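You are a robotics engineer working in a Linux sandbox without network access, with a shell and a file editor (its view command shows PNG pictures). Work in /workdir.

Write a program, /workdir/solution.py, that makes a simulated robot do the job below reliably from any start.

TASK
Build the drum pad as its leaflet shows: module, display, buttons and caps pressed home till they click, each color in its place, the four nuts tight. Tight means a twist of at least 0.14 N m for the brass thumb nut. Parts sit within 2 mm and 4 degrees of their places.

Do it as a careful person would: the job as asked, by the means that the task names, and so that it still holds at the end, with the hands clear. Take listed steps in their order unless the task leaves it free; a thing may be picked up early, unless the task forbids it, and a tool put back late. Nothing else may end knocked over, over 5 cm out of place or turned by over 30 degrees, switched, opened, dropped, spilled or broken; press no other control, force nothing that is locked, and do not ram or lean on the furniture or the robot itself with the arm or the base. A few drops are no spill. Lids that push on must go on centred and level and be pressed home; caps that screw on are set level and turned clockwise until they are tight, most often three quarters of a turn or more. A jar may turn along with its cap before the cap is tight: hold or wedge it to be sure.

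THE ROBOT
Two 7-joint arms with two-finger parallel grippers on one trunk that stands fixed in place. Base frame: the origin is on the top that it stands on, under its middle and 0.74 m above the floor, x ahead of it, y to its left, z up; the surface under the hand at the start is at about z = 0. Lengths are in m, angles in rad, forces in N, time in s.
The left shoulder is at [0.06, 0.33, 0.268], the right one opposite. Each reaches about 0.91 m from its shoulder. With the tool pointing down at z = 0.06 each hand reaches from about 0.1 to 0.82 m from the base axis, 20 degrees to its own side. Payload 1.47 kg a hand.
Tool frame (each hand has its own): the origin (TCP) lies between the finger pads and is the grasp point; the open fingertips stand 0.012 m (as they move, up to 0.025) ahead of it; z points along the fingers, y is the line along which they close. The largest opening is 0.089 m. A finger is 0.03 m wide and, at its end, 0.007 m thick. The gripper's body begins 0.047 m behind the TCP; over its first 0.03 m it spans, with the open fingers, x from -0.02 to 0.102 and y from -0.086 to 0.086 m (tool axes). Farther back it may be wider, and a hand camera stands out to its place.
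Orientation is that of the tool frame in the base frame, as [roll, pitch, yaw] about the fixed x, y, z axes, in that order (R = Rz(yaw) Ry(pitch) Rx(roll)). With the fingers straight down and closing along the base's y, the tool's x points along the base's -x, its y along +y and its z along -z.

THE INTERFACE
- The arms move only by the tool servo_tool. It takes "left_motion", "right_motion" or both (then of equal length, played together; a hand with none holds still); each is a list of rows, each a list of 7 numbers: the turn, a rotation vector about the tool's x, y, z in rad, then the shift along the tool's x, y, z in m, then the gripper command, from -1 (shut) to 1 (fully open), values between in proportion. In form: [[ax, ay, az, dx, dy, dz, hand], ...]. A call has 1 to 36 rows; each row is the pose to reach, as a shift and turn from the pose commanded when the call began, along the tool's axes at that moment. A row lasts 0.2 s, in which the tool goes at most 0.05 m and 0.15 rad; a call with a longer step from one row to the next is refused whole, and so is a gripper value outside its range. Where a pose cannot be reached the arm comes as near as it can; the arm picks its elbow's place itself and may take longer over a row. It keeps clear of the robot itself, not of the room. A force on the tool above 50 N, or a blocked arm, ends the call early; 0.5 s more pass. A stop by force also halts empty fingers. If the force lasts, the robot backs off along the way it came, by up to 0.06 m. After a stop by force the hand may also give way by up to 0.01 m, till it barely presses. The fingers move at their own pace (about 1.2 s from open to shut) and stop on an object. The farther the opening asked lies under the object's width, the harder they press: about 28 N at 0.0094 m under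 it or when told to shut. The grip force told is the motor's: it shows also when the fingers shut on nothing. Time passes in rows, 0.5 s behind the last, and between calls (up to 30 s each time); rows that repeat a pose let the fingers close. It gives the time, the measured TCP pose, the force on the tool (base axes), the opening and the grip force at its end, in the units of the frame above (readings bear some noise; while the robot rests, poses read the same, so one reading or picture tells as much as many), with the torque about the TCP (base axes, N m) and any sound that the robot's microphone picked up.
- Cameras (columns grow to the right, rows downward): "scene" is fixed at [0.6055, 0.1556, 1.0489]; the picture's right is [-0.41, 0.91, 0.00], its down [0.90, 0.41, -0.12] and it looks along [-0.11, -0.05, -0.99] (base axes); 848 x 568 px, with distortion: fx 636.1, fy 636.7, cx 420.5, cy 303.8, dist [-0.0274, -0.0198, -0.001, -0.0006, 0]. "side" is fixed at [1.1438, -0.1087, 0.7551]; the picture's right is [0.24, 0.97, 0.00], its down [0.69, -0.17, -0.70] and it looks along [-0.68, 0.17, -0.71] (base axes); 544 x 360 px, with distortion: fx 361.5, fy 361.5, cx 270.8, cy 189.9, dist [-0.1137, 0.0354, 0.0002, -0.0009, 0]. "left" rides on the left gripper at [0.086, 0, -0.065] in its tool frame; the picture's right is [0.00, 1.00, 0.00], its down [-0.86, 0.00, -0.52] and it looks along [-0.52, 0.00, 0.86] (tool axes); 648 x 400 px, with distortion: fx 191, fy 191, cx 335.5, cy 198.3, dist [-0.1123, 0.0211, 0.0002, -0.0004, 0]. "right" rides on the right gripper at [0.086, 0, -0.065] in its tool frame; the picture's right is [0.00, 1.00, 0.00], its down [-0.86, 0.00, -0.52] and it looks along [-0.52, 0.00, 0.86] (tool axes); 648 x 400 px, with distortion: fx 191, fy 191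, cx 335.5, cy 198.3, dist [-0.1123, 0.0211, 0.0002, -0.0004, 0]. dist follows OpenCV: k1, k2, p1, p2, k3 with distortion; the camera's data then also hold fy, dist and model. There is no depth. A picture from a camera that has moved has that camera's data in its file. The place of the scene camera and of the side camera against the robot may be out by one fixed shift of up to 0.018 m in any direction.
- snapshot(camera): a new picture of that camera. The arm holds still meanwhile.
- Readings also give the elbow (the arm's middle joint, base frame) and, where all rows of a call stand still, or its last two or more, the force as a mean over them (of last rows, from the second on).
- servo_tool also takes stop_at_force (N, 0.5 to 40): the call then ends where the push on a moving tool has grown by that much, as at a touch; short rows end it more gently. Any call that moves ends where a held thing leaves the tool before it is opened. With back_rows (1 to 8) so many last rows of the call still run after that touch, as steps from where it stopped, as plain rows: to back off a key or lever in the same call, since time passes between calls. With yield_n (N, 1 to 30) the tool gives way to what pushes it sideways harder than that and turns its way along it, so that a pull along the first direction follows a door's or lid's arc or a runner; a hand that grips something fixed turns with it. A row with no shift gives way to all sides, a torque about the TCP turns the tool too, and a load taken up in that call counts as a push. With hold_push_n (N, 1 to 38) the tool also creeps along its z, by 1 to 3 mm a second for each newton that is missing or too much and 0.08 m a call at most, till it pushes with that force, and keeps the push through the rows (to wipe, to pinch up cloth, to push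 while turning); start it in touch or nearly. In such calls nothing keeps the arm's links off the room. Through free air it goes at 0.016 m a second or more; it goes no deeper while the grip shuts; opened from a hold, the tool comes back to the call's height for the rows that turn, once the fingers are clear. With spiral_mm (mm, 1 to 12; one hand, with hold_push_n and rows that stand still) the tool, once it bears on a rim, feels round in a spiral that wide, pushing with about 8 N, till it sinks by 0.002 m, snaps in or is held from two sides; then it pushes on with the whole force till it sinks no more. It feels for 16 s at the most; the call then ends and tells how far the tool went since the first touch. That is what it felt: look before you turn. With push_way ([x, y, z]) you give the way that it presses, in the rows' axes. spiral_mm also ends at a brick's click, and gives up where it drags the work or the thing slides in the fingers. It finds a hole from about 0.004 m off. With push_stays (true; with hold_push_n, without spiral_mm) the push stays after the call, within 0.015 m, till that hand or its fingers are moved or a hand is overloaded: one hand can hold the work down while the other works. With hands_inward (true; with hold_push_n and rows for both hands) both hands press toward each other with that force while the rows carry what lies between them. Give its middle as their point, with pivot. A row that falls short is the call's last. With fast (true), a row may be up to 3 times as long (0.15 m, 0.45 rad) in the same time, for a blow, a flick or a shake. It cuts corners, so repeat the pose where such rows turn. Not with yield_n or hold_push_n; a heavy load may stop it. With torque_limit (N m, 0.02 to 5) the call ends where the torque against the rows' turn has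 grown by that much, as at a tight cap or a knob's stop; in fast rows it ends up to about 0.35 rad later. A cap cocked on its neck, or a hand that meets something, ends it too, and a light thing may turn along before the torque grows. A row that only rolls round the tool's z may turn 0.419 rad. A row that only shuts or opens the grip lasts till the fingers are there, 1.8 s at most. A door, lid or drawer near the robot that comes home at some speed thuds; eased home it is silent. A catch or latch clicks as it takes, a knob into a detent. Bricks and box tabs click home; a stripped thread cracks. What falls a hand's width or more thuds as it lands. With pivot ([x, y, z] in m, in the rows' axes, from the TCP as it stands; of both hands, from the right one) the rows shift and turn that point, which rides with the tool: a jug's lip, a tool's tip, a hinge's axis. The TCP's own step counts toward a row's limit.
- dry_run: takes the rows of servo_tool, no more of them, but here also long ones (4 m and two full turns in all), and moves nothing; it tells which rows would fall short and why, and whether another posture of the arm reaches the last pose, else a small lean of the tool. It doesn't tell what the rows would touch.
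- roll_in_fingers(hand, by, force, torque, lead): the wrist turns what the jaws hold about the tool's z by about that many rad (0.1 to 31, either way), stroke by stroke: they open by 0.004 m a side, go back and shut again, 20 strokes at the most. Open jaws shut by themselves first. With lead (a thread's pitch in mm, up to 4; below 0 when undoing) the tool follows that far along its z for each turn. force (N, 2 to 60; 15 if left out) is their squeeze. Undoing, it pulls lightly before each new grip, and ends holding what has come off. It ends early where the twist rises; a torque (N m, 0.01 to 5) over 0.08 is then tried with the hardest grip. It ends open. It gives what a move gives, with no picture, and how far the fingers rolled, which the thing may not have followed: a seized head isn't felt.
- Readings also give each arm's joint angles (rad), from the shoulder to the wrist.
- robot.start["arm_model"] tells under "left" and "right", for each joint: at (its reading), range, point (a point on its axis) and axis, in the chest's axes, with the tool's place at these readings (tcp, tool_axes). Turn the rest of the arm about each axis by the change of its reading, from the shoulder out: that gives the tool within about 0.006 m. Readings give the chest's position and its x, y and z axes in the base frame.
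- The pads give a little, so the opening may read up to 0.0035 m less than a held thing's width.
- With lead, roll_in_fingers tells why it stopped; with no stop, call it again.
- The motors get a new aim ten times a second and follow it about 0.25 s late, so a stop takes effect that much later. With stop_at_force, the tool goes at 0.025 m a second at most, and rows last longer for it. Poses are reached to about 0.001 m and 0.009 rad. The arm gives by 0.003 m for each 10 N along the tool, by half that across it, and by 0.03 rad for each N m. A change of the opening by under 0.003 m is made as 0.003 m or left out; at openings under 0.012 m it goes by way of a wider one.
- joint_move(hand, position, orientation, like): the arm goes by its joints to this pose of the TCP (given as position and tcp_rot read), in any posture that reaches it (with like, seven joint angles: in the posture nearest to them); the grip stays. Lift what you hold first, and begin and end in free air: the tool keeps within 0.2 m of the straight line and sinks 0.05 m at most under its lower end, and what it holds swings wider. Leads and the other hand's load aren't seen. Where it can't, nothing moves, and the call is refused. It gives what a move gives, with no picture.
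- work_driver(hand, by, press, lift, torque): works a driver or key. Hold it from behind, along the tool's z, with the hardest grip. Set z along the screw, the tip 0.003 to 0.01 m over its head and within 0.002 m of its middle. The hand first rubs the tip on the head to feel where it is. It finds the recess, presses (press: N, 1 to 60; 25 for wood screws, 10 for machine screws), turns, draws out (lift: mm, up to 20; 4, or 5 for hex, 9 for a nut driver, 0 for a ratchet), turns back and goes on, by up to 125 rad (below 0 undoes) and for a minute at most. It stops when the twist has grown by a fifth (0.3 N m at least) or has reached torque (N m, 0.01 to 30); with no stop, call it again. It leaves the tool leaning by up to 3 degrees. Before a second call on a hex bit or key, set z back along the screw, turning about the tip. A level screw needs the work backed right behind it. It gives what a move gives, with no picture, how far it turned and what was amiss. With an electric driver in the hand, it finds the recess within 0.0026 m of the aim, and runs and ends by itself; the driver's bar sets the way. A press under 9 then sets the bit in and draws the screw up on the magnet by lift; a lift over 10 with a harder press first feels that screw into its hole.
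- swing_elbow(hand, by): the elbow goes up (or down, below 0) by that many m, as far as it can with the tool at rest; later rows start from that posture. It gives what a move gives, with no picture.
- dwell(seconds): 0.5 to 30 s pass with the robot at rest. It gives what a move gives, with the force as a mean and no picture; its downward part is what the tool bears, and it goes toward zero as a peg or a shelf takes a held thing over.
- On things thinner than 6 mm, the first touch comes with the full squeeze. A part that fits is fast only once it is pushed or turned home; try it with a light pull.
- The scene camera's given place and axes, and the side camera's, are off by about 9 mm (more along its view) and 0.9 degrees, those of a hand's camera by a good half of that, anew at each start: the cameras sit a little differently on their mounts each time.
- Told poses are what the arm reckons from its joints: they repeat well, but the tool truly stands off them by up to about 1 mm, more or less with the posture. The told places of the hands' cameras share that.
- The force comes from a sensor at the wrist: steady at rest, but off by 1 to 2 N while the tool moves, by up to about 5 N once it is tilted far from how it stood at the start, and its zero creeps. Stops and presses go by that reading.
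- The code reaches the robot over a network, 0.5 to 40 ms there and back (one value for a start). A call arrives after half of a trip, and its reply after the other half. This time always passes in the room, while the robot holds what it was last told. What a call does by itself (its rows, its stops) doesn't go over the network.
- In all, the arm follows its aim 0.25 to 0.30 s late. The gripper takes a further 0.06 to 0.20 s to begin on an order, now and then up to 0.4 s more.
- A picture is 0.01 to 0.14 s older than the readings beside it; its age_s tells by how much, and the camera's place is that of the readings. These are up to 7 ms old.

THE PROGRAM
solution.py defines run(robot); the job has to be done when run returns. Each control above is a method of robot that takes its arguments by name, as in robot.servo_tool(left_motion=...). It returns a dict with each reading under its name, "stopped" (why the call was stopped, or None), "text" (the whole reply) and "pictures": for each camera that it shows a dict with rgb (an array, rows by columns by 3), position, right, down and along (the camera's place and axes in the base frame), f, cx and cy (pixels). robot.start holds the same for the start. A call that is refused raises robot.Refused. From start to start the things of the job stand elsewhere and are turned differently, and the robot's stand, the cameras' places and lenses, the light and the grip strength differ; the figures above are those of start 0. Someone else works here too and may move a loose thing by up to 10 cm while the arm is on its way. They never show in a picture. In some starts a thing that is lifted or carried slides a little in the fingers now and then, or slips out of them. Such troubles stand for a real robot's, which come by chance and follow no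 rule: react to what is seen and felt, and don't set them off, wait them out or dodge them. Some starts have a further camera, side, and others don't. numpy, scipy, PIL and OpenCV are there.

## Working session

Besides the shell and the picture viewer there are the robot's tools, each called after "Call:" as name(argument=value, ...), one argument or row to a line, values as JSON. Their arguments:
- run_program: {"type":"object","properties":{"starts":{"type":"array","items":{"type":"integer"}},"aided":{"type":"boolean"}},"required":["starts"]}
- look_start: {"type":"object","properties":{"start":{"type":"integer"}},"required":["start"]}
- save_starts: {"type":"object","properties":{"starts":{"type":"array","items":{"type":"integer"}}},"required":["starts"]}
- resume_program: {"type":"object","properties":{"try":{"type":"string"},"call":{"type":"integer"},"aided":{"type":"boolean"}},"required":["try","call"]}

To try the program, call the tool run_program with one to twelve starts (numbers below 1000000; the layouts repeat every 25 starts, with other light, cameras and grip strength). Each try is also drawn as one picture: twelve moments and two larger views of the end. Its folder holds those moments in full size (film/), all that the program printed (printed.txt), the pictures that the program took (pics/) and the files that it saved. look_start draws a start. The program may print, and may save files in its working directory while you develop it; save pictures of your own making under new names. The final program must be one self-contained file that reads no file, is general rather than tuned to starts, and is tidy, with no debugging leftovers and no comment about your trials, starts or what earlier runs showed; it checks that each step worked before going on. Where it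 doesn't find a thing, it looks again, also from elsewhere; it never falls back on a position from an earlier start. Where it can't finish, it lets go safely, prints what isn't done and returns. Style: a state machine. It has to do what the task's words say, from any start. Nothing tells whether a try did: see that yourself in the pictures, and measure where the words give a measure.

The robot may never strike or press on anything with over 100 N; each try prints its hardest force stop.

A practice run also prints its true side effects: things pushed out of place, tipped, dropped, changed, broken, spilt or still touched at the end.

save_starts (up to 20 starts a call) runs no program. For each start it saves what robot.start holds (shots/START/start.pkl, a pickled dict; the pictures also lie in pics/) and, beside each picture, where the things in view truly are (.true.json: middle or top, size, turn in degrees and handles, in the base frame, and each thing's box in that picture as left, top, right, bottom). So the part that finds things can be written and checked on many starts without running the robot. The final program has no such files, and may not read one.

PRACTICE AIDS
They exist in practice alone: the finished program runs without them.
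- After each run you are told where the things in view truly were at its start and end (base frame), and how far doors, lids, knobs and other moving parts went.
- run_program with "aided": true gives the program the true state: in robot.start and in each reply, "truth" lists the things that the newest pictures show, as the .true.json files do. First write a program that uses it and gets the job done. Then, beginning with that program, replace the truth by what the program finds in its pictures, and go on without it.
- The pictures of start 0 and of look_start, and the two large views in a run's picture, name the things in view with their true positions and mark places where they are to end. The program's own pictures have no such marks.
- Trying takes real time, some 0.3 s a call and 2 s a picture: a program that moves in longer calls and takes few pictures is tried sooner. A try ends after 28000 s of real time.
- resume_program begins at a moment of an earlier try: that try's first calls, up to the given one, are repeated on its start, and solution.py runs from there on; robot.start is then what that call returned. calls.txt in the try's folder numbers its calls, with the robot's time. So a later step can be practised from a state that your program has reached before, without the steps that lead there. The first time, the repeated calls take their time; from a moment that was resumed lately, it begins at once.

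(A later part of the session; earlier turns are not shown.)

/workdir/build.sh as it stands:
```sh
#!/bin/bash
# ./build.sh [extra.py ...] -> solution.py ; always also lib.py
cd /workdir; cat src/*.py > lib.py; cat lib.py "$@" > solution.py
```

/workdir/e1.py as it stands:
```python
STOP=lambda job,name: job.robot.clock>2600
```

```bash
cd /workdir; python3 - <<'EOF'
import cv2,numpy as np
d='runs/027_start127/pics/'
ims=[cv2.imread(d+n+'.png') for n in ('1304_left','1306_left','1323_right','1325_right')]
sc=cv2.imread(d+'1334_scene.png'); 
top=np.vstack([np.hstack(ims[:2]),np.hstack(ims[2:])])
cv2.imwrite('v/a.png',top); cv2.imwrite('v/b.png',sc)
EOF
sed -n 1238,1268p runs/027_start127/calls.txt | tr '\n' ';'
```

```text
1238 1797.8 s snapshot;1239 1800.2 s servo_tool;1240 1800.2 s snapshot;1241 1807.6 s servo_tool;1242 1810.2 s servo_tool;1243 1811.3 s servo_tool;1244 1814.1 s servo_tool;1245 1815.3 s joint_move;1246 1816.3 s joint_move;1247 1817.6 s servo_tool;1248 1818.8 s joint_move;1249 1819.6 s joint_move;1250 1821.6 s servo_tool;1251 1824.1 s servo_tool;1252 1825.5 s servo_tool;1253 1826.4 s servo_tool;1254 1827.5 s servo_tool;1255 1830.9 s servo_tool;1256 1833.6 s servo_tool;1257 1833.6 s snapshot;1258 1835.6 s servo_tool;1259 1835.6 s snapshot;1260 1838.2 s servo_tool;1261 1838.9 s servo_tool;1262 1841.5 s servo_tool;1263 1842.8 s servo_tool;1264 1845.3 s servo_tool;1265 1846.3 s servo_tool;1266 1847.0 s servo_tool;1267 1849.3 s servo_tool;1268 1849.4 s snapshot;
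```

View /workdir/v/a.png

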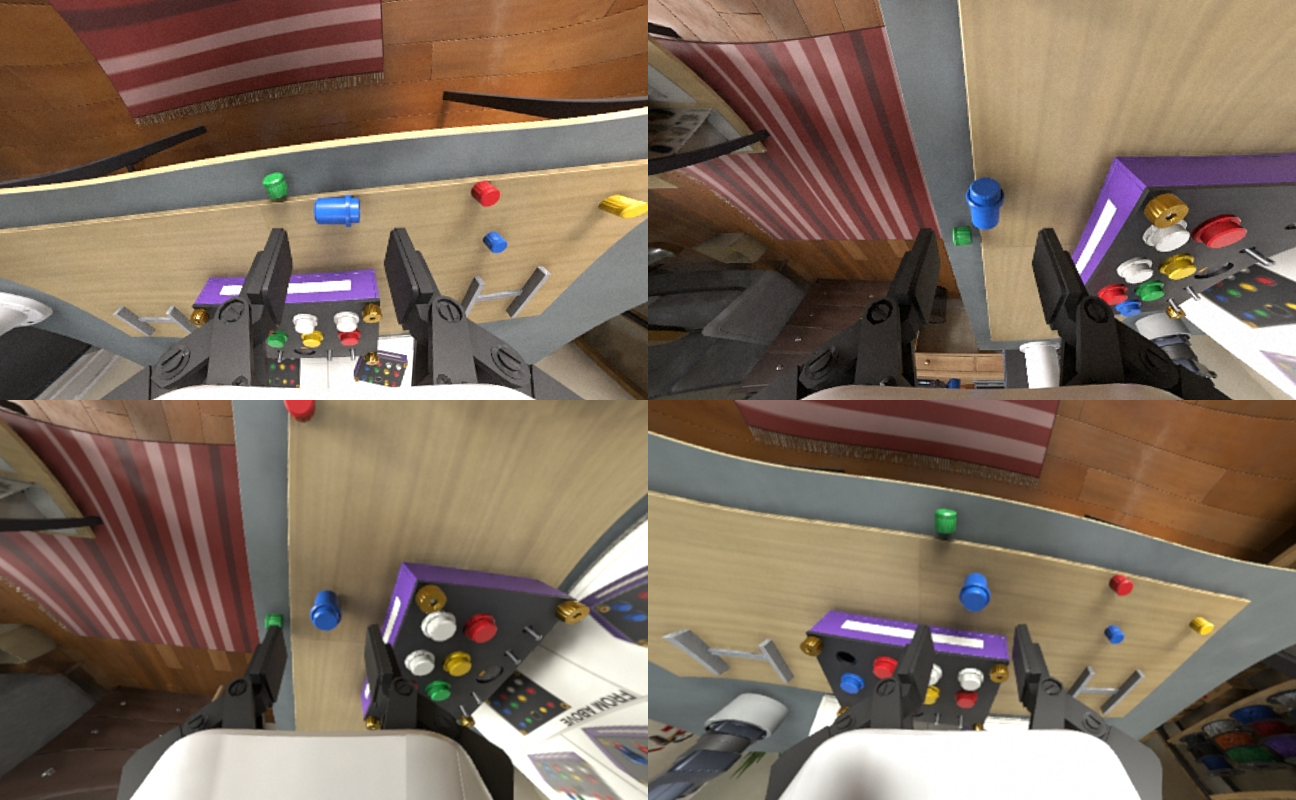

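```bash
cd /workdir; cp -r src src_c10; ./build.sh dev.py e1.py; cat sm; cat lg; du -sh runs; df -h /workdir | tail -1
```

```text
#!/usr/bin/env python3
# sm RUN : one summary per start
import sys,glob,re
for d in sorted(glob.glob('runs/%03d_start*'%int(sys.argv[1])),key=lambda d:int(d.split('start')[1])):
    if len(sys.argv)>2 and d.split('start')[1] not in sys.argv[2:]:continue
    L=open(d+'/out.txt').read().splitlines();n=0;ev=[];step='';presses=0;name=''
    for l in L:
        m=re.match(r'\s+#(\d+) ',l)
        if m:n=int(m[1])
        if l.startswith('STATE'):
            w=l.split();name=w[3];step=' '.join(w[5:-2]).replace(' at ','').replace(', ',',')
            if name=='search':ev.append('#%d search %s'%(n,step))
        if l.startswith('SETBACK'):ev.append('#%d %s %s: %s'%(n,name,step,re.sub(r'SETBACK the \w+( \w+ at \(.*?\))? ','',l)))
        if m and re.search('arm le|lean|would meet|blocked|left the|thud|crack|out of reac',l) and not (ev and ev[-1].startswith('  ') and n-int(ev[-1].split()[0][1:])<6):ev.append('  #%d %s'%(n,l[l.rfind('{'):][:130]))
        if l.startswith('  held'):presses=0
        if l.startswith('  pressed'):presses+=1
        if l.startswith('  height') and presses>1:ev.append('#%d hops %d %s'%(n,presses,step))
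        if 'REFUSED' in l or 'Error' in l:ev.append(l[:200])
    print('==',d,L[-2][:70],'|',L[-1]);print('\n'.join(ev[:40]))
#!/bin/bash
# lg RUN START [from_call to_call] : summary, or full lines between calls
f=$(ls -d runs/$(printf %03d $1)_start$2)/out.txt
if [ -z "$3" ]; then grep -v '^     #\|fit_edges\|^Setback' $f | sed 's/ wall [0-9]*//; s/STATE //; s/  */ /g' | cut -c1-170
else awk -v a=$3 -v b=$4 '/^     #/{n=substr($1,2)+0} n>=a&&n<=b' $f | sed "s/  */ /g; s/'//g; s/ servo//; s/stop_at_force/saf/; s/stopped: stopped in //" | cut -c1-200; fi
6.1G	runs
/dev/vda        252G  8.8G   73G  11% /
```

Call:
run_program(
  starts=[102,103,106,111,112,113,114,117,118,127],
  aided=true,
)

```text
start 102: the program ran to its end; ended at 1855 s after 1308 calls; force stops 0; side effects: none; picture: runs/028_start102/film.png
truly, at the start (base frame, m): encoder board middle [0.193, 0.087, 0.045], turned 135.0 degrees; face plate middle [0.619, -0.315, 0.025], turned 135.0 degrees; controller module middle [0.528, -0.209, 0.016], turned -133.0 degrees; round display middle [0.663, -0.045, 0.015], turned 73.0 degrees; brass thumb nut middle [0.65, -0.144, 0.016], turned 130.0 degrees; brass thumb nut middle [0.612, -0.103, 0.016], turned -19.0 degrees; brass thumb nut middle [0.454, 0.065, 0.016], turned -151.0 degrees; brass thumb nut middle [0.484, 0.167, 0.007], turned -117.0 degrees; arcade button middle [0.315, 0.107, 0.022], turned 84.0 degrees; arcade button middle [0.311, 0.247, 0.028], turned 135.0 degrees; arcade button middle [0.223, 0.244, 0.028], turned 135.0 degrees; arcade button middle [0.603, -0.013, 0.022], turned 70.0 degrees; arcade button middle [0.269, 0.29, 0.028], turned 135.0 degrees; arcade button middle [0.286, 0.201, 0.023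], turned 24.0 degrees; arcade button middle [0.34, 0.046, 0.022], turned -78.0 degrees; arcade button middle [0.372, 0.183, 0.023], turned 179.0 degrees
truly, at the end (base frame, m): encoder board middle [0.422, -0.087, 0.045], turned 135.0 degrees; face plate middle [0.422, -0.087, 0.051], turned 135.0 degrees; controller module middle [0.447, -0.139, 0.033], turned 136.0 degrees; round display middle [0.386, -0.124, 0.041], turned 136.0 degrees; brass thumb nut middle [0.301, -0.069, 0.059], turned 143.0 degrees; brass thumb nut middle [0.544, -0.106, 0.059], turned -56.0 degrees; brass thumb nut middle [0.402, 0.034, 0.059], turned 175.0 degrees; brass thumb nut middle [0.443, -0.209, 0.059], turned 59.0 degrees; arcade button middle [0.44, -0.034, 0.045], turned -56.0 degrees; arcade button middle [0.445, -0.098, 0.045], turned 106.0 degrees; arcade button middle [0.411, -0.064, 0.045], turned 76.0 degrees; arcade button middle [0.406, 0.0, 0.045], turned 60.0 degrees; arcade button middle [0.509, -0.101, 0.045], turned 93.0 degrees; arcade button middle [0.475, -0.068, 0.045], turned -47.0 degrees; arcade button middle [0.479, -0.131, 0.045], turned 20.0 degrees; arcade button middle [0.377, -0.03, 0.045], turned -7.0 degrees

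start 103: the program ran to its end; ended at 1233 s after 864 calls; force stops 0; side effects: none; picture: runs/028_start103/film.png
truly, at the start (base frame, m): encoder board middle [0.448, 0.225, 0.045], turned 90.0 degrees; face plate middle [0.465, -0.36, 0.025], turned 90.0 degrees; controller module middle [0.672, -0.261, 0.016], turned -107.0 degrees; round display middle [0.589, -0.249, 0.019], turned -13.0 degrees; brass thumb nut middle [0.594, -0.025, 0.016], turned -1.0 degrees; brass thumb nut middle [0.649, 0.128, 0.016], turned 170.0 degrees; brass thumb nut middle [0.59, -0.327, 0.016], turned -117.0 degrees; brass thumb nut middle [0.671, 0.037, 0.016], turned -74.0 degrees; arcade button middle [0.589, 0.159, 0.022], turned -115.0 degrees; arcade button middle [0.649, 0.27, 0.022], turned 67.0 degrees; arcade button middle [0.58, 0.315, 0.028], turned 90.0 degrees; arcade button middle [0.558, 0.108, 0.023], turned -16.0 degrees; arcade button middle [0.645, 0.315, 0.028], turned 90.0 degrees; arcade button middle [0.58, 0.255, 0.028], turned 90.0 degrees; arcade button middle [0.489, 0.083, 0.023], turned 109.0 degrees; arcade button middle [0.599, 0.043, 0.023], turned 160.0 degrees
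truly, at the end (base frame, m): encoder board middle [0.487, -0.059, 0.045], turned 89.0 degrees; face plate middle [0.487, -0.059, 0.051], turned 90.0 degrees; controller module middle [0.467, -0.113, 0.033], turned 88.0 degrees; round display middle [0.435, -0.059, 0.041], turned 89.0 degrees; brass thumb nut middle [0.56, 0.04, 0.059], turned 2.0 degrees; brass thumb nut middle [0.414, -0.159, 0.059], turned 115.0 degrees; brass thumb nut middle [0.558, -0.16, 0.059], turned -113.0 degrees; brass thumb nut middle [0.416, 0.041, 0.059], turned -117.0 degrees; arcade button middle [0.495, -0.131, 0.045], turned 41.0 degrees; arcade button middle [0.495, -0.083, 0.045], turned 55.0 degrees; arcade button middle [0.496, -0.035, 0.045], turned 44.0 degrees; arcade button middle [0.496, 0.013, 0.045], turned 30.0 degrees; arcade button middle [0.537, -0.132, 0.045], turned 44.0 degrees; arcade button middle [0.537, -0.084, 0.045], turned 59.0 degrees; arcade button middle [0.538, -0.036, 0.045], turned 33.0 degrees; arcade button middle [0.538, 0.012, 0.045], turned 39.0 degrees

start 106: the program ran to its end; ended at 437 s after 338 calls; force stops 0; side effects: none; picture: runs/028_start106/film.png
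truly, at the start (base frame, m): encoder board middle [0.448, 0.175, 0.045], turned 90.0 degrees; face plate middle [0.465, -0.41, 0.025], turned 90.0 degrees; controller module middle [0.633, 0.036, 0.016], turned -33.0 degrees; round display middle [0.548, -0.264, 0.019], turned -26.0 degrees; brass thumb nut middle [0.618, -0.25, 0.016], turned -4.0 degrees; brass thumb nut middle [0.626, -0.091, 0.016], turned -23.0 degrees; brass thumb nut middle [0.491, 0.035, 0.016], turned -94.0 degrees; brass thumb nut middle [0.591, -0.174, 0.016], turned 10.0 degrees; arcade button middle [0.542, 0.038, 0.023], turned -84.0 degrees; arcade button middle [0.63, 0.202, 0.023], turned -77.0 degrees; arcade button middle [0.58, 0.265, 0.028], turned 90.0 degrees; arcade button middle [0.652, 0.098, 0.023], turned -7.0 degrees; arcade button middle [0.645, 0.265, 0.028], turned 90.0 degrees; arcade button middle [0.606, -0.023, 0.023], turned 111.0 degrees; arcade button middle [0.567, 0.164, 0.023], turned 82.0 degrees; arcade button middle [0.645, 0.145, 0.028], turned 90.0 degrees
truly, at the end (base frame, m): encoder board middle [0.484, -0.116, 0.045], turned 91.0 degrees; face plate middle [0.504, -0.131, 0.067], turned 84.0 degrees; controller module middle [0.467, -0.17, 0.033], turned 91.0 degrees; round display middle [0.432, -0.117, 0.041], turned 91.0 degrees; brass thumb nut middle [0.618, -0.25, 0.016], turned -4.0 degrees; brass thumb nut middle [0.626, -0.091, 0.016], turned -23.0 degrees; brass thumb nut middle [0.491, 0.035, 0.016], turned -94.0 degrees; brass thumb nut middle [0.591, -0.174, 0.016], turned 10.0 degrees; arcade button middle [0.54, 0.038, 0.022], turned -144.0 degrees; arcade button middle [0.633, 0.203, 0.022], turned -16.0 degrees; arcade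 button middle [0.58, 0.265, 0.028], turned 90.0 degrees; arcade button middle [0.652, 0.095, 0.023], turned -72.0 degrees; arcade button middle [0.645, 0.265, 0.028], turned 90.0 degrees; arcade button middle [0.604, -0.024, 0.023], turned 176.0 degrees; arcade button middle [0.564, 0.165, 0.023], turned 148.0 degrees; arcade button middle [0.645, 0.145, 0.028], turned 90.0 degrees
solution.py:630: RuntimeWarning: invalid value encountered in scalar divide
  return pose, agree / max(seen, 0.25 * len(edges))

start 111: the program ran to its end; ended at 1385 s after 982 calls; force stops 0; side effects: none; picture: runs/028_start111/film.png
truly, at the start (base frame, m): encoder board middle [0.448, 0.175, 0.045], turned 90.0 degrees; face plate middle [0.465, -0.41, 0.025], turned 90.0 degrees; controller module middle [0.624, -0.378, 0.016], turned -73.0 degrees; round display middle [0.655, -0.086, 0.019], turned 23.0 degrees; brass thumb nut middle [0.62, -0.01, 0.016], turned 5.0 degrees; brass thumb nut middle [0.598, -0.099, 0.016], turned -72.0 degrees; brass thumb nut middle [0.528, 0.029, 0.016], turned 14.0 degrees; brass thumb nut middle [0.67, 0.027, 0.016], turned 68.0 degrees; arcade button middle [0.569, 0.154, 0.022], turned 176.0 degrees; arcade button middle [0.645, 0.205, 0.028], turned 90.0 degrees; arcade button middle [0.58, 0.265, 0.028], turned 90.0 degrees; arcade button middle [0.622, 0.059, 0.022], turned 10.0 degrees; arcade button middle [0.651, 0.26, 0.023], turned 93.0 degrees; arcade button middle [0.56, 0.21, 0.023], turned 129.0 degrees; arcade button middle [0.552, 0.072, 0.023], turned 71.0 degrees; arcade button middle [0.657, 0.106, 0.023], turned -97.0 degrees
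truly, at the end (base frame, m): encoder board middle [0.486, -0.11, 0.045], turned 88.0 degrees; face plate middle [0.486, -0.11, 0.051], turned 89.0 degrees; controller module middle [0.466, -0.164, 0.033], turned 89.0 degrees; round display middle [0.434, -0.109, 0.041], turned 90.0 degrees; brass thumb nut middle [0.56, -0.012, 0.059], turned -19.0 degrees; brass thumb nut middle [0.411, -0.208, 0.059], turned -138.0 degrees; brass thumb nut middle [0.555, -0.212, 0.059], turned -87.0 degrees; brass thumb nut middle [0.416, -0.008, 0.059], turned 19.0 degrees; arcade button middle [0.537, -0.087, 0.045], turned -132.0 degrees; arcade button middle [0.494, -0.135, 0.045], turned 44.0 degrees; arcade button middle [0.495, -0.087, 0.045], turned 43.0 degrees; arcade button middle [0.496, -0.039, 0.045], turned 37.0 degrees; arcade button middle [0.535, -0.183, 0.045], turned 9.0 degrees; arcade button middle [0.536, -0.135, 0.045], turned 23.0 degrees; arcade button middle [0.493, -0.183, 0.045], turned -153.0 degrees; arcade button middle [0.538, -0.039, 0.045], turned 147.0 degrees

start 112: the program ran to its end; ended at 1918 s after 1335 calls; force stops 0; side effects: none; picture: runs/028_start112/film.png
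truly, at the start (base frame, m): encoder board middle [0.193, 0.087, 0.045], turned 135.0 degrees; face plate middle [0.619, -0.314, 0.025], turned 135.0 degrees; controller module middle [0.672, -0.052, 0.012], turned 146.0 degrees; round display middle [0.463, 0.108, 0.019], turned 95.0 degrees; brass thumb nut middle [0.646, -0.157, 0.016], turned 157.0 degrees; brass thumb nut middle [0.615, -0.115, 0.016], turned -134.0 degrees; brass thumb nut middle [0.543, 0.07, 0.01], turned -180.0 degrees; brass thumb nut middle [0.521, -0.034, 0.016], turned 96.0 degrees; arcade button middle [0.497, 0.002, 0.022], turned -16.0 degrees; arcade button middle [0.365, 0.227, 0.023], turned 52.0 degrees; arcade button middle [0.238, 0.288, 0.023], turned 136.0 degrees; arcade button middle [0.291, 0.135, 0.023], turned -56.0 degrees; arcade button middle [0.308, 0.314, 0.017], turned 42.0 degrees; arcade button middle [0.33, 0.052, 0.023], turned 180.0 degrees; arcade button middle [0.438, 0.175, 0.018], turned 60.0 degrees; arcade button middle [0.586, -0.026, 0.023], turned -107.0 degrees
truly, at the end (base frame, m): encoder board middle [0.422, -0.088, 0.045], turned 136.0 degrees; face plate middle [0.423, -0.089, 0.051], turned 136.0 degrees; controller module middle [0.448, -0.14, 0.032], turned 136.0 degrees; round display middle [0.386, -0.125, 0.041], turned 136.0 degrees; brass thumb nut middle [0.544, -0.107, 0.059], turned 133.0 degrees; brass thumb nut middle [0.444, -0.21, 0.059], turned -166.0 degrees; brass thumb nut middle [0.401, 0.033, 0.059], turned 134.0 degrees; brass thumb nut middle [0.3, -0.07, 0.059], turned 95.0 degrees; arcade button middle [0.441, -0.036, 0.045], turned 31.0 degrees; arcade button middle [0.446, -0.099, 0.045], turned -1.0 degrees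; arcade button middle [0.411, -0.066, 0.045], turned 46.0 degrees; arcade button middle [0.377, -0.033, 0.045], turned -60.0 degrees; arcade button middle [0.475, -0.069, 0.045], turned -69.0 degrees; arcade button middle [0.509, -0.103, 0.045], turned 23.0 degrees; arcade button middle [0.48, -0.133, 0.045], turned -115.0 degrees; arcade button middle [0.406, -0.003, 0.045], turned 73.0 degrees

start 113: the program ran to its end; ended at 1315 s after 928 calls; force stops 0; side effects: none; picture: runs/028_start113/film.png
truly, at the start (base frame, m): encoder board middle [0.448, 0.075, 0.045], turned 90.0 degrees; face plate middle [0.465, -0.51, 0.025], turned 90.0 degrees; controller module middle [0.597, -0.295, 0.016], turned 89.0 degrees; round display middle [0.601, -0.095, 0.019], turned -43.0 degrees; brass thumb nut middle [0.554, -0.361, 0.016], turned -81.0 degrees; brass thumb nut middle [0.496, -0.374, 0.016], turned 96.0 degrees; brass thumb nut middle [0.606, -0.233, 0.016], turned 14.0 degrees; brass thumb nut middle [0.659, -0.345, 0.016], turned -79.0 degrees; arcade button middle [0.462, -0.063, 0.022], turned -153.0 degrees; arcade button middle [0.662, -0.19, 0.022], turned 152.0 degrees; arcade button middle [0.58, 0.165, 0.028], turned 90.0 degrees; arcade button middle [0.645, -0.015, 0.028], turned 90.0 degrees; arcade button middle [0.627, 0.18, 0.023], turned 91.0 degrees; arcade button middle [0.58, 0.105, 0.028], turned 90.0 degrees; arcade button middle [0.563, 0.019, 0.023], turned -127.0 degrees; arcade button middle [0.651, -0.074, 0.023], turned -153.0 degrees
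truly, at the end (base frame, m): encoder board middle [0.487, -0.211, 0.045], turned 90.0 degrees; face plate middle [0.488, -0.211, 0.051], turned 90.0 degrees; controller module middle [0.468, -0.265, 0.032], turned 91.0 degrees; round display middle [0.435, -0.211, 0.041], turned 90.0 degrees; brass thumb nut middle [0.56, -0.111, 0.059], turned -17.0 degrees; brass thumb nut middle [0.416, -0.111, 0.059], turned 121.0 degrees; brass thumb nut middle [0.559, -0.311, 0.059], turned -6.0 degrees; brass thumb nut middle [0.415, -0.311, 0.059], turned -176.0 degrees; arcade button middle [0.538, -0.187, 0.045], turned -106.0 degrees; arcade button middle [0.496, -0.235, 0.045], turned 121.0 degrees; arcade button middle [0.496, -0.187, 0.045], turned 60.0 degrees; arcade button middle [0.496, -0.139, 0.045], turned 75.0 degrees; arcade button middle [0.538, -0.235, 0.045], turned 16.0 degrees; arcade button middle [0.537, -0.283, 0.045], turned 44.0 degrees; arcade button middle [0.495, -0.283, 0.045], turned 11.0 degrees; arcade button middle [0.538, -0.139, 0.045], turned -73.0 degrees

start 114: the program ran to its end; ended at 1628 s after 1099 calls; force stops 0; side effects: none; picture: runs/028_start114/film.png
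truly, at the start (base frame, m): encoder board middle [0.448, 0.075, 0.045], turned 90.0 degrees; face plate middle [0.465, -0.51, 0.025], turned 90.0 degrees; controller module middle [0.628, -0.294, 0.016], turned -36.0 degrees; round display middle [0.514, -0.063, 0.019], turned -66.0 degrees; brass thumb nut middle [0.568, -0.361, 0.016], turned -166.0 degrees; brass thumb nut middle [0.69, -0.06, 0.009], turned 80.0 degrees; brass thumb nut middle [0.708, -0.436, 0.007], turned -123.0 degrees; brass thumb nut middle [0.593, -0.115, 0.016], turned -165.0 degrees; arcade button middle [0.58, 0.045, 0.028], turned 90.0 degrees; arcade button middle [0.701, 0.116, 0.013], turned 9.0 degrees; arcade button middle [0.598, 0.177, 0.023], turned -99.0 degrees; arcade button middle [0.559, 0.095, 0.023], turned -136.0 degrees; arcade button middle [0.645, 0.165, 0.028], turned 90.0 degrees; arcade button middle [0.596, -0.167, 0.023], turned -139.0 degrees; arcade button middle [0.616, -0.069, 0.023], turned 47.0 degrees; arcade button middle [0.666, 0.041, 0.023], turned -124.0 degrees
truly, at the end (base frame, m): encoder board middle [0.486, -0.208, 0.045], turned 89.0 degrees; face plate middle [0.485, -0.208, 0.051], turned 89.0 degrees; controller module middle [0.466, -0.262, 0.033], turned 88.0 degrees; round display middle [0.434, -0.207, 0.041], turned 89.0 degrees; brass thumb nut middle [0.415, -0.108, 0.059], turned 117.0 degrees; brass thumb nut middle [0.559, -0.109, 0.059], turned 69.0 degrees; brass thumb nut middle [0.413, -0.308, 0.059], turned 64.0 degrees; brass thumb nut middle [0.557, -0.309, 0.059], turned 175.0 degrees; arcade button middle [0.493, -0.28, 0.045], turned 59.0 degrees; arcade button middle [0.493, -0.232, 0.045], turned -69.0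 degrees; arcade button middle [0.494, -0.184, 0.045], turned 35.0 degrees; arcade button middle [0.494, -0.136, 0.045], turned -110.0 degrees; arcade button middle [0.535, -0.232, 0.045], turned 45.0 degrees; arcade button middle [0.535, -0.28, 0.045], turned 116.0 degrees; arcade button middle [0.536, -0.184, 0.045], turned 117.0 degrees; arcade button middle [0.536, -0.136, 0.045], turned -149.0 degrees

start 117: the program ran to its end; ended at 1791 s after 1211 calls; force stops 0; side effects: none; picture: runs/028_start117/film.png
truly, at the start (base frame, m): encoder board middle [0.448, 0.175, 0.045], turned 90.0 degrees; face plate middle [0.465, -0.41, 0.025], turned 90.0 degrees; controller module middle [0.658, -0.211, 0.016], turned 175.0 degrees; round display middle [0.584, 0.037, 0.019], turned -145.0 degrees; brass thumb nut middle [0.537, 0.038, 0.016], turned -26.0 degrees; brass thumb nut middle [0.705, -0.383, 0.007], turned 20.0 degrees; brass thumb nut middle [0.631, -0.301, 0.016], turned -39.0 degrees; brass thumb nut middle [0.567, 0.084, 0.016], turned 155.0 degrees; arcade button middle [0.557, 0.148, 0.023], turned -17.0 degrees; arcade button middle [0.643, 0.015, 0.022], turned 59.0 degrees; arcade button middle [0.565, 0.264, 0.023], turned -34.0 degrees; arcade button middle [0.698, -0.156, 0.013], turned -29.0 degrees; arcade button middle [0.651, 0.221, 0.023], turned -97.0 degrees; arcade button middle [0.626, -0.042, 0.023], turned 43.0 degrees; arcade button middle [0.469, 0.049, 0.023], turned -85.0 degrees; arcade button middle [0.669, 0.081, 0.021], turned -96.0 degrees
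truly, at the end (base frame, m): encoder board middle [0.486, -0.111, 0.045], turned 90.0 degrees; face plate middle [0.486, -0.111, 0.051], turned 90.0 degrees; controller module middle [0.467, -0.165, 0.032], turned 89.0 degrees; round display middle [0.434, -0.111, 0.041], turned 90.0 degrees; brass thumb nut middle [0.558, -0.211, 0.059], turned -121.0 degrees; brass thumb nut middle [0.414, -0.211, 0.059], turned -20.0 degrees; brass thumb nut middle [0.558, -0.011, 0.059], turned -36.0 degrees; brass thumb nut middle [0.414, -0.011, 0.059], turned 123.0 degrees; arcade button middle [0.536, -0.087, 0.045], turned 44.0 degrees; arcade button middle [0.494, -0.135, 0.045], turned 58.0 degrees; arcade button middle [0.494, -0.087, 0.045], turned 21.0 degrees; arcade button middle [0.494, -0.039, 0.045], turned -104.0 degrees; arcade button middle [0.536, -0.135, 0.045], turned -174.0 degrees; arcade button middle [0.536, -0.183, 0.045], turned 43.0 degrees; arcade button middle [0.494, -0.183, 0.045], turned -73.0 degrees; arcade button middle [0.536, -0.039, 0.045], turned 77.0 degrees

start 118: the program ran to its end; ended at 1525 s after 1088 calls; force stops 0; side effects: none; picture: runs/028_start118/film.png
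truly, at the start (base frame, m): encoder board middle [0.448, 0.175, 0.045], turned 90.0 degrees; face plate middle [0.465, -0.41, 0.025], turned 90.0 degrees; controller module middle [0.633, -0.352, 0.016], turned 125.0 degrees; round display middle [0.646, 0.028, 0.019], turned 79.0 degrees; brass thumb nut middle [0.7, -0.093, 0.007], turned -69.0 degrees; brass thumb nut middle [0.63, -0.186, 0.016], turned -172.0 degrees; brass thumb nut middle [0.655, -0.035, 0.016], turned 75.0 degrees; brass thumb nut middle [0.597, -0.078, 0.016], turned 161.0 degrees; arcade button middle [0.54, 0.057, 0.022], turned 134.0 degrees; arcade button middle [0.645, 0.205, 0.028], turned 90.0 degrees; arcade button middle [0.58, 0.265, 0.028], turned 90.0 degrees; arcade button middle [0.599, 0.101, 0.022], turned 72.0 degrees; arcade button middle [0.705, 0.262, 0.014], turned 9.0 degrees; arcade button middle [0.558, 0.194, 0.023], turned -22.0 degrees; arcade button middle [0.595, 0.043, 0.023], turned -137.0 degrees; arcade button middle [0.645, 0.145, 0.028], turned 90.0 degrees
truly, at the end (base frame, m): encoder board middle [0.484, -0.108, 0.045], turned 89.0 degrees; face plate middle [0.484, -0.108, 0.051], turned 90.0 degrees; controller module middle [0.464, -0.161, 0.033], turned 89.0 degrees; round display middle [0.432, -0.107, 0.041], turned 89.0 degrees; brass thumb nut middle [0.411, -0.208, 0.059], turned 42.0 degrees; brass thumb nut middle [0.557, -0.009, 0.059], turned 169.0 degrees; brass thumb nut middle [0.555, -0.209, 0.059], turned 55.0 degrees; brass thumb nut middle [0.413, -0.008, 0.059], turned 107.0 degrees; arcade button middle [0.535, -0.084, 0.045], turned 36.0 degrees; arcade button middle [0.492, -0.132, 0.045], turned 42.0 degrees; arcade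 button middle [0.493, -0.084, 0.045], turned 45.0 degrees; arcade button middle [0.535, -0.036, 0.045], turned -107.0 degrees; arcade button middle [0.534, -0.18, 0.045], turned 169.0 degrees; arcade button middle [0.534, -0.132, 0.045], turned -112.0 degrees; arcade button middle [0.492, -0.18, 0.045], turned 38.0 degrees; arcade button middle [0.493, -0.036, 0.045], turned 60.0 degrees

start 127: the program ran to its end; ended at 1341 s after 820 calls; force stops 0; side effects: none; picture: runs/028_start127/film.png
truly, at the start (base frame, m): encoder board middle [0.193, 0.087, 0.045], turned 135.0 degrees; face plate middle [0.619, -0.315, 0.025], turned 135.0 degrees; controller module middle [0.528, -0.209, 0.016], turned -133.0 degrees; round display middle [0.663, -0.045, 0.015], turned 73.0 degrees; brass thumb nut middle [0.65, -0.144, 0.016], turned 130.0 degrees; brass thumb nut middle [0.612, -0.103, 0.016], turned -19.0 degrees; brass thumb nut middle [0.454, 0.065, 0.016], turned -151.0 degrees; brass thumb nut middle [0.484, 0.167, 0.007], turned -117.0 degrees; arcade button middle [0.315, 0.107, 0.022], turned 84.0 degrees; arcade button middle [0.311, 0.247, 0.028], turned 135.0 degrees; arcade button middle [0.223, 0.244, 0.028], turned 135.0 degrees; arcade button middle [0.603, -0.013, 0.022], turned 70.0 degrees; arcade button middle [0.269, 0.29, 0.028], turned 135.0 degrees; arcade button middle [0.286, 0.201, 0.023], turned 24.0 degrees; arcade button middle [0.34, 0.046, 0.022], turned -78.0 degrees; arcade button middle [0.372, 0.183, 0.023], turned 179.0 degrees
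truly, at the end (base frame, m): encoder board middle [0.422, -0.089, 0.045], turned 135.0 degrees; face plate middle [0.423, -0.088, 0.051], turned 135.0 degrees; controller module middle [0.447, -0.141, 0.033], turned 135.0 degrees; round display middle [0.385, -0.125, 0.041], turned 135.0 degrees; brass thumb nut middle [0.547, -0.193, 0.016], turned 121.0 degrees; brass thumb nut middle [0.301, -0.068, 0.06], turned -52.0 degrees; brass thumb nut middle [0.544, -0.109, 0.06], turned 167.0 degrees; brass thumb nut middle [0.486, 0.061, 0.016], turned 140.0 degrees; arcade button middle [0.315, 0.107, 0.023], turned 83.0 degrees; arcade button middle [0.312, 0.248, 0.028], turned 135.0 degrees; arcade button middle [0.223, 0.244, 0.028], turned 135.0 degrees; arcade button middle [0.604, -0.013, 0.023], turned 71.0 degrees; arcade button middle [0.269, 0.29, 0.028], turned 135.0 degrees; arcade button middle [0.287, 0.201, 0.023], turned 24.0 degrees; arcade button middle [0.341, 0.046, 0.023], turned -78.0 degrees; arcade button middle [0.372, 0.183, 0.023], turned 179.0 degrees
```

```bash
cd /workdir; ./build.sh; ./sm 28
```

```text
== runs/028_start102 All done. | END 1855.2 real 4772 rss 375 0
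#117 hops 2 blue module(-54,19)
#186 hops 4 slate display(0,52)
  #200 {'stopped': 'stopped in row 3: the held thing left the tool; the commanded pose is now the measured '}
#200 fit_panel plate: it left the fingers
#203 search plate
#356 hops 3 brass nut(100,72)
#443 hops 4 brass nut(100,-72)
#555 hops 3 brass nut(-100,72)
#718 hops 3 yellow button(-24,-8)
#821 hops 4 blue button(72,-8)
  #889 {'stopped': 'stopped in row 3: the held thing left the tool; the commanded pose is now the measured '}
#889 set_down white button(-24,-50): it left the fingers
#892 search white button(-24,-50)
#994 hops 3 white button(-24,-50)
#1113 hops 4 blue button(72,-50)
== runs/028_start103 All done. | END 1233.4 real 3336 rss 368 0
#229 hops 3 brass nut(100,72)
#625 hops 2 white button(-24,-50)
#749 hops 4 blue button(72,-50)
== runs/028_start106 Not done: the plate, the brass nut at (-100, -72), the brass nut at (1 | END 437.4 real 1267 rss 375 17
#136 hops 3 slate display(0,52)
#236 hops 7 plate
#238 fit_panel plate: it doesn't show as it should in the fingers
  #241 {'stopped': 'stopped in row 3: the held thing left the tool; the commanded pose is now the measured '}
#241 recover plate: it left the fingers
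#244 search plate
#254 fit_panel plate: it doesn't show as it should in the fingers
#276 fit_panel plate: it doesn't show as it should in the fingers
#291 take_panel plate: the plate doesn't show where it was
#301 take_panel plate: the plate doesn't show where it was
#311 take_panel plate: the plate doesn't show where it was
#323 take_panel plate: the plate doesn't show where it was
#333 take_panel plate: the plate doesn't show where it was
== runs/028_start111 All done. | END 1385.1 real 3772 rss 377 0
#302 hops 3 brass nut(100,-72)
#509 hops 4 red button(-72,-8)
#603 hops 4 green button(24,-8)
#777 search blue button(72,-50)
== runs/028_start112 All done. | END 1917.9 real 4829 rss 378 0
#150 hops 4 slate display(0,52)
#281 hops 2 brass nut(100,72)
#406 search brass nut(-100,72)
#661 hops 3 yellow button(-24,-8)
#783 hops 3 blue button(72,-8)
#858 hops 3 white button(-72,-50)
#876 search white button(-24,-50)
#1001 hops 4 white button(-24,-50)
#1076 hops 4 red button(24,-50)
#1301 fit_part blue cap(72,52): it doesn't sit in the fingers as it should
== runs/028_start113 All done. | END 1315.3 real 3626 rss 376 0
#225 take_part brass nut(100,72): the fingers didn't close on it as they should
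#343 hops 3 brass nut(100,-72)
#691 hops 3 white button(-24,-50)
#830 hops 4 blue button(72,-50)
== runs/028_start114 All done. | END 1627.7 real 4147 rss 370 0
#667 hops 3 blue button(72,-8)
  #679 {'stopped': 'stopped in row 9: the held thing left the tool; the commanded pose is now the measured o'}
#679 set_down white button(-72,-50): it left the fingers
#682 search white button(-72,-50)
#898 hops 5 red button(24,-50)
== runs/028_start117 All done. | END 1790.5 real 4340 rss 375 0
  #500 {'stopped': 'stopped in row 14: the held thing left the tool; the commanded pose is now the measured '}
#500 fit_part red button(-72,-8): it left the fingers
#503 search red button(-72,-8)
  #700 {'stopped': 'stopped in row 10: the held thing left the tool; the commanded pose is now the measured '}
#700 set_down white button(-72,-50): it left the fingers
#703 search white button(-72,-50)
#797 hops 3 white button(-72,-50)
  #889 {'stopped': 'stopped in row 8: the held thing left the tool; the commanded pose is now the measured o'}
#889 fit_part red button(24,-50): it left the fingers
#892 search red button(24,-50)
#973 hops 4 red button(24,-50)
#1158 take_part green cap(38,52): the fingers met something on their way down
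== runs/028_start118 All done. | END 1525.2 real 4208 rss 379 0
#202 take_part brass nut(100,72): the fingers didn't close on it as they should
#335 hops 5 brass nut(100,-72)
#381 search brass nut(-100,72)
#425 take_part brass nut(-100,72): the fingers met something on their way down
#443 take_part brass nut(-100,72): the fingers met something on their way down
#644 hops 4 red button(-72,-8)
#697 hops 4 yellow button(-24,-8)
#831 search red button(24,-50)
#922 hops 3 red button(24,-50)
== runs/028_start127 Not done: the brass nut at (100, -72), the brass nut at (-100, 72), th | END 1340.9 real 2878 rss 364 14
#103 hops 3 blue module(-54,19)
#166 hops 4 slate display(0,52)
#225 inspect brass nut(-100,-72): there is no way to take it
#282 hops 4 brass nut(-100,-72)
```

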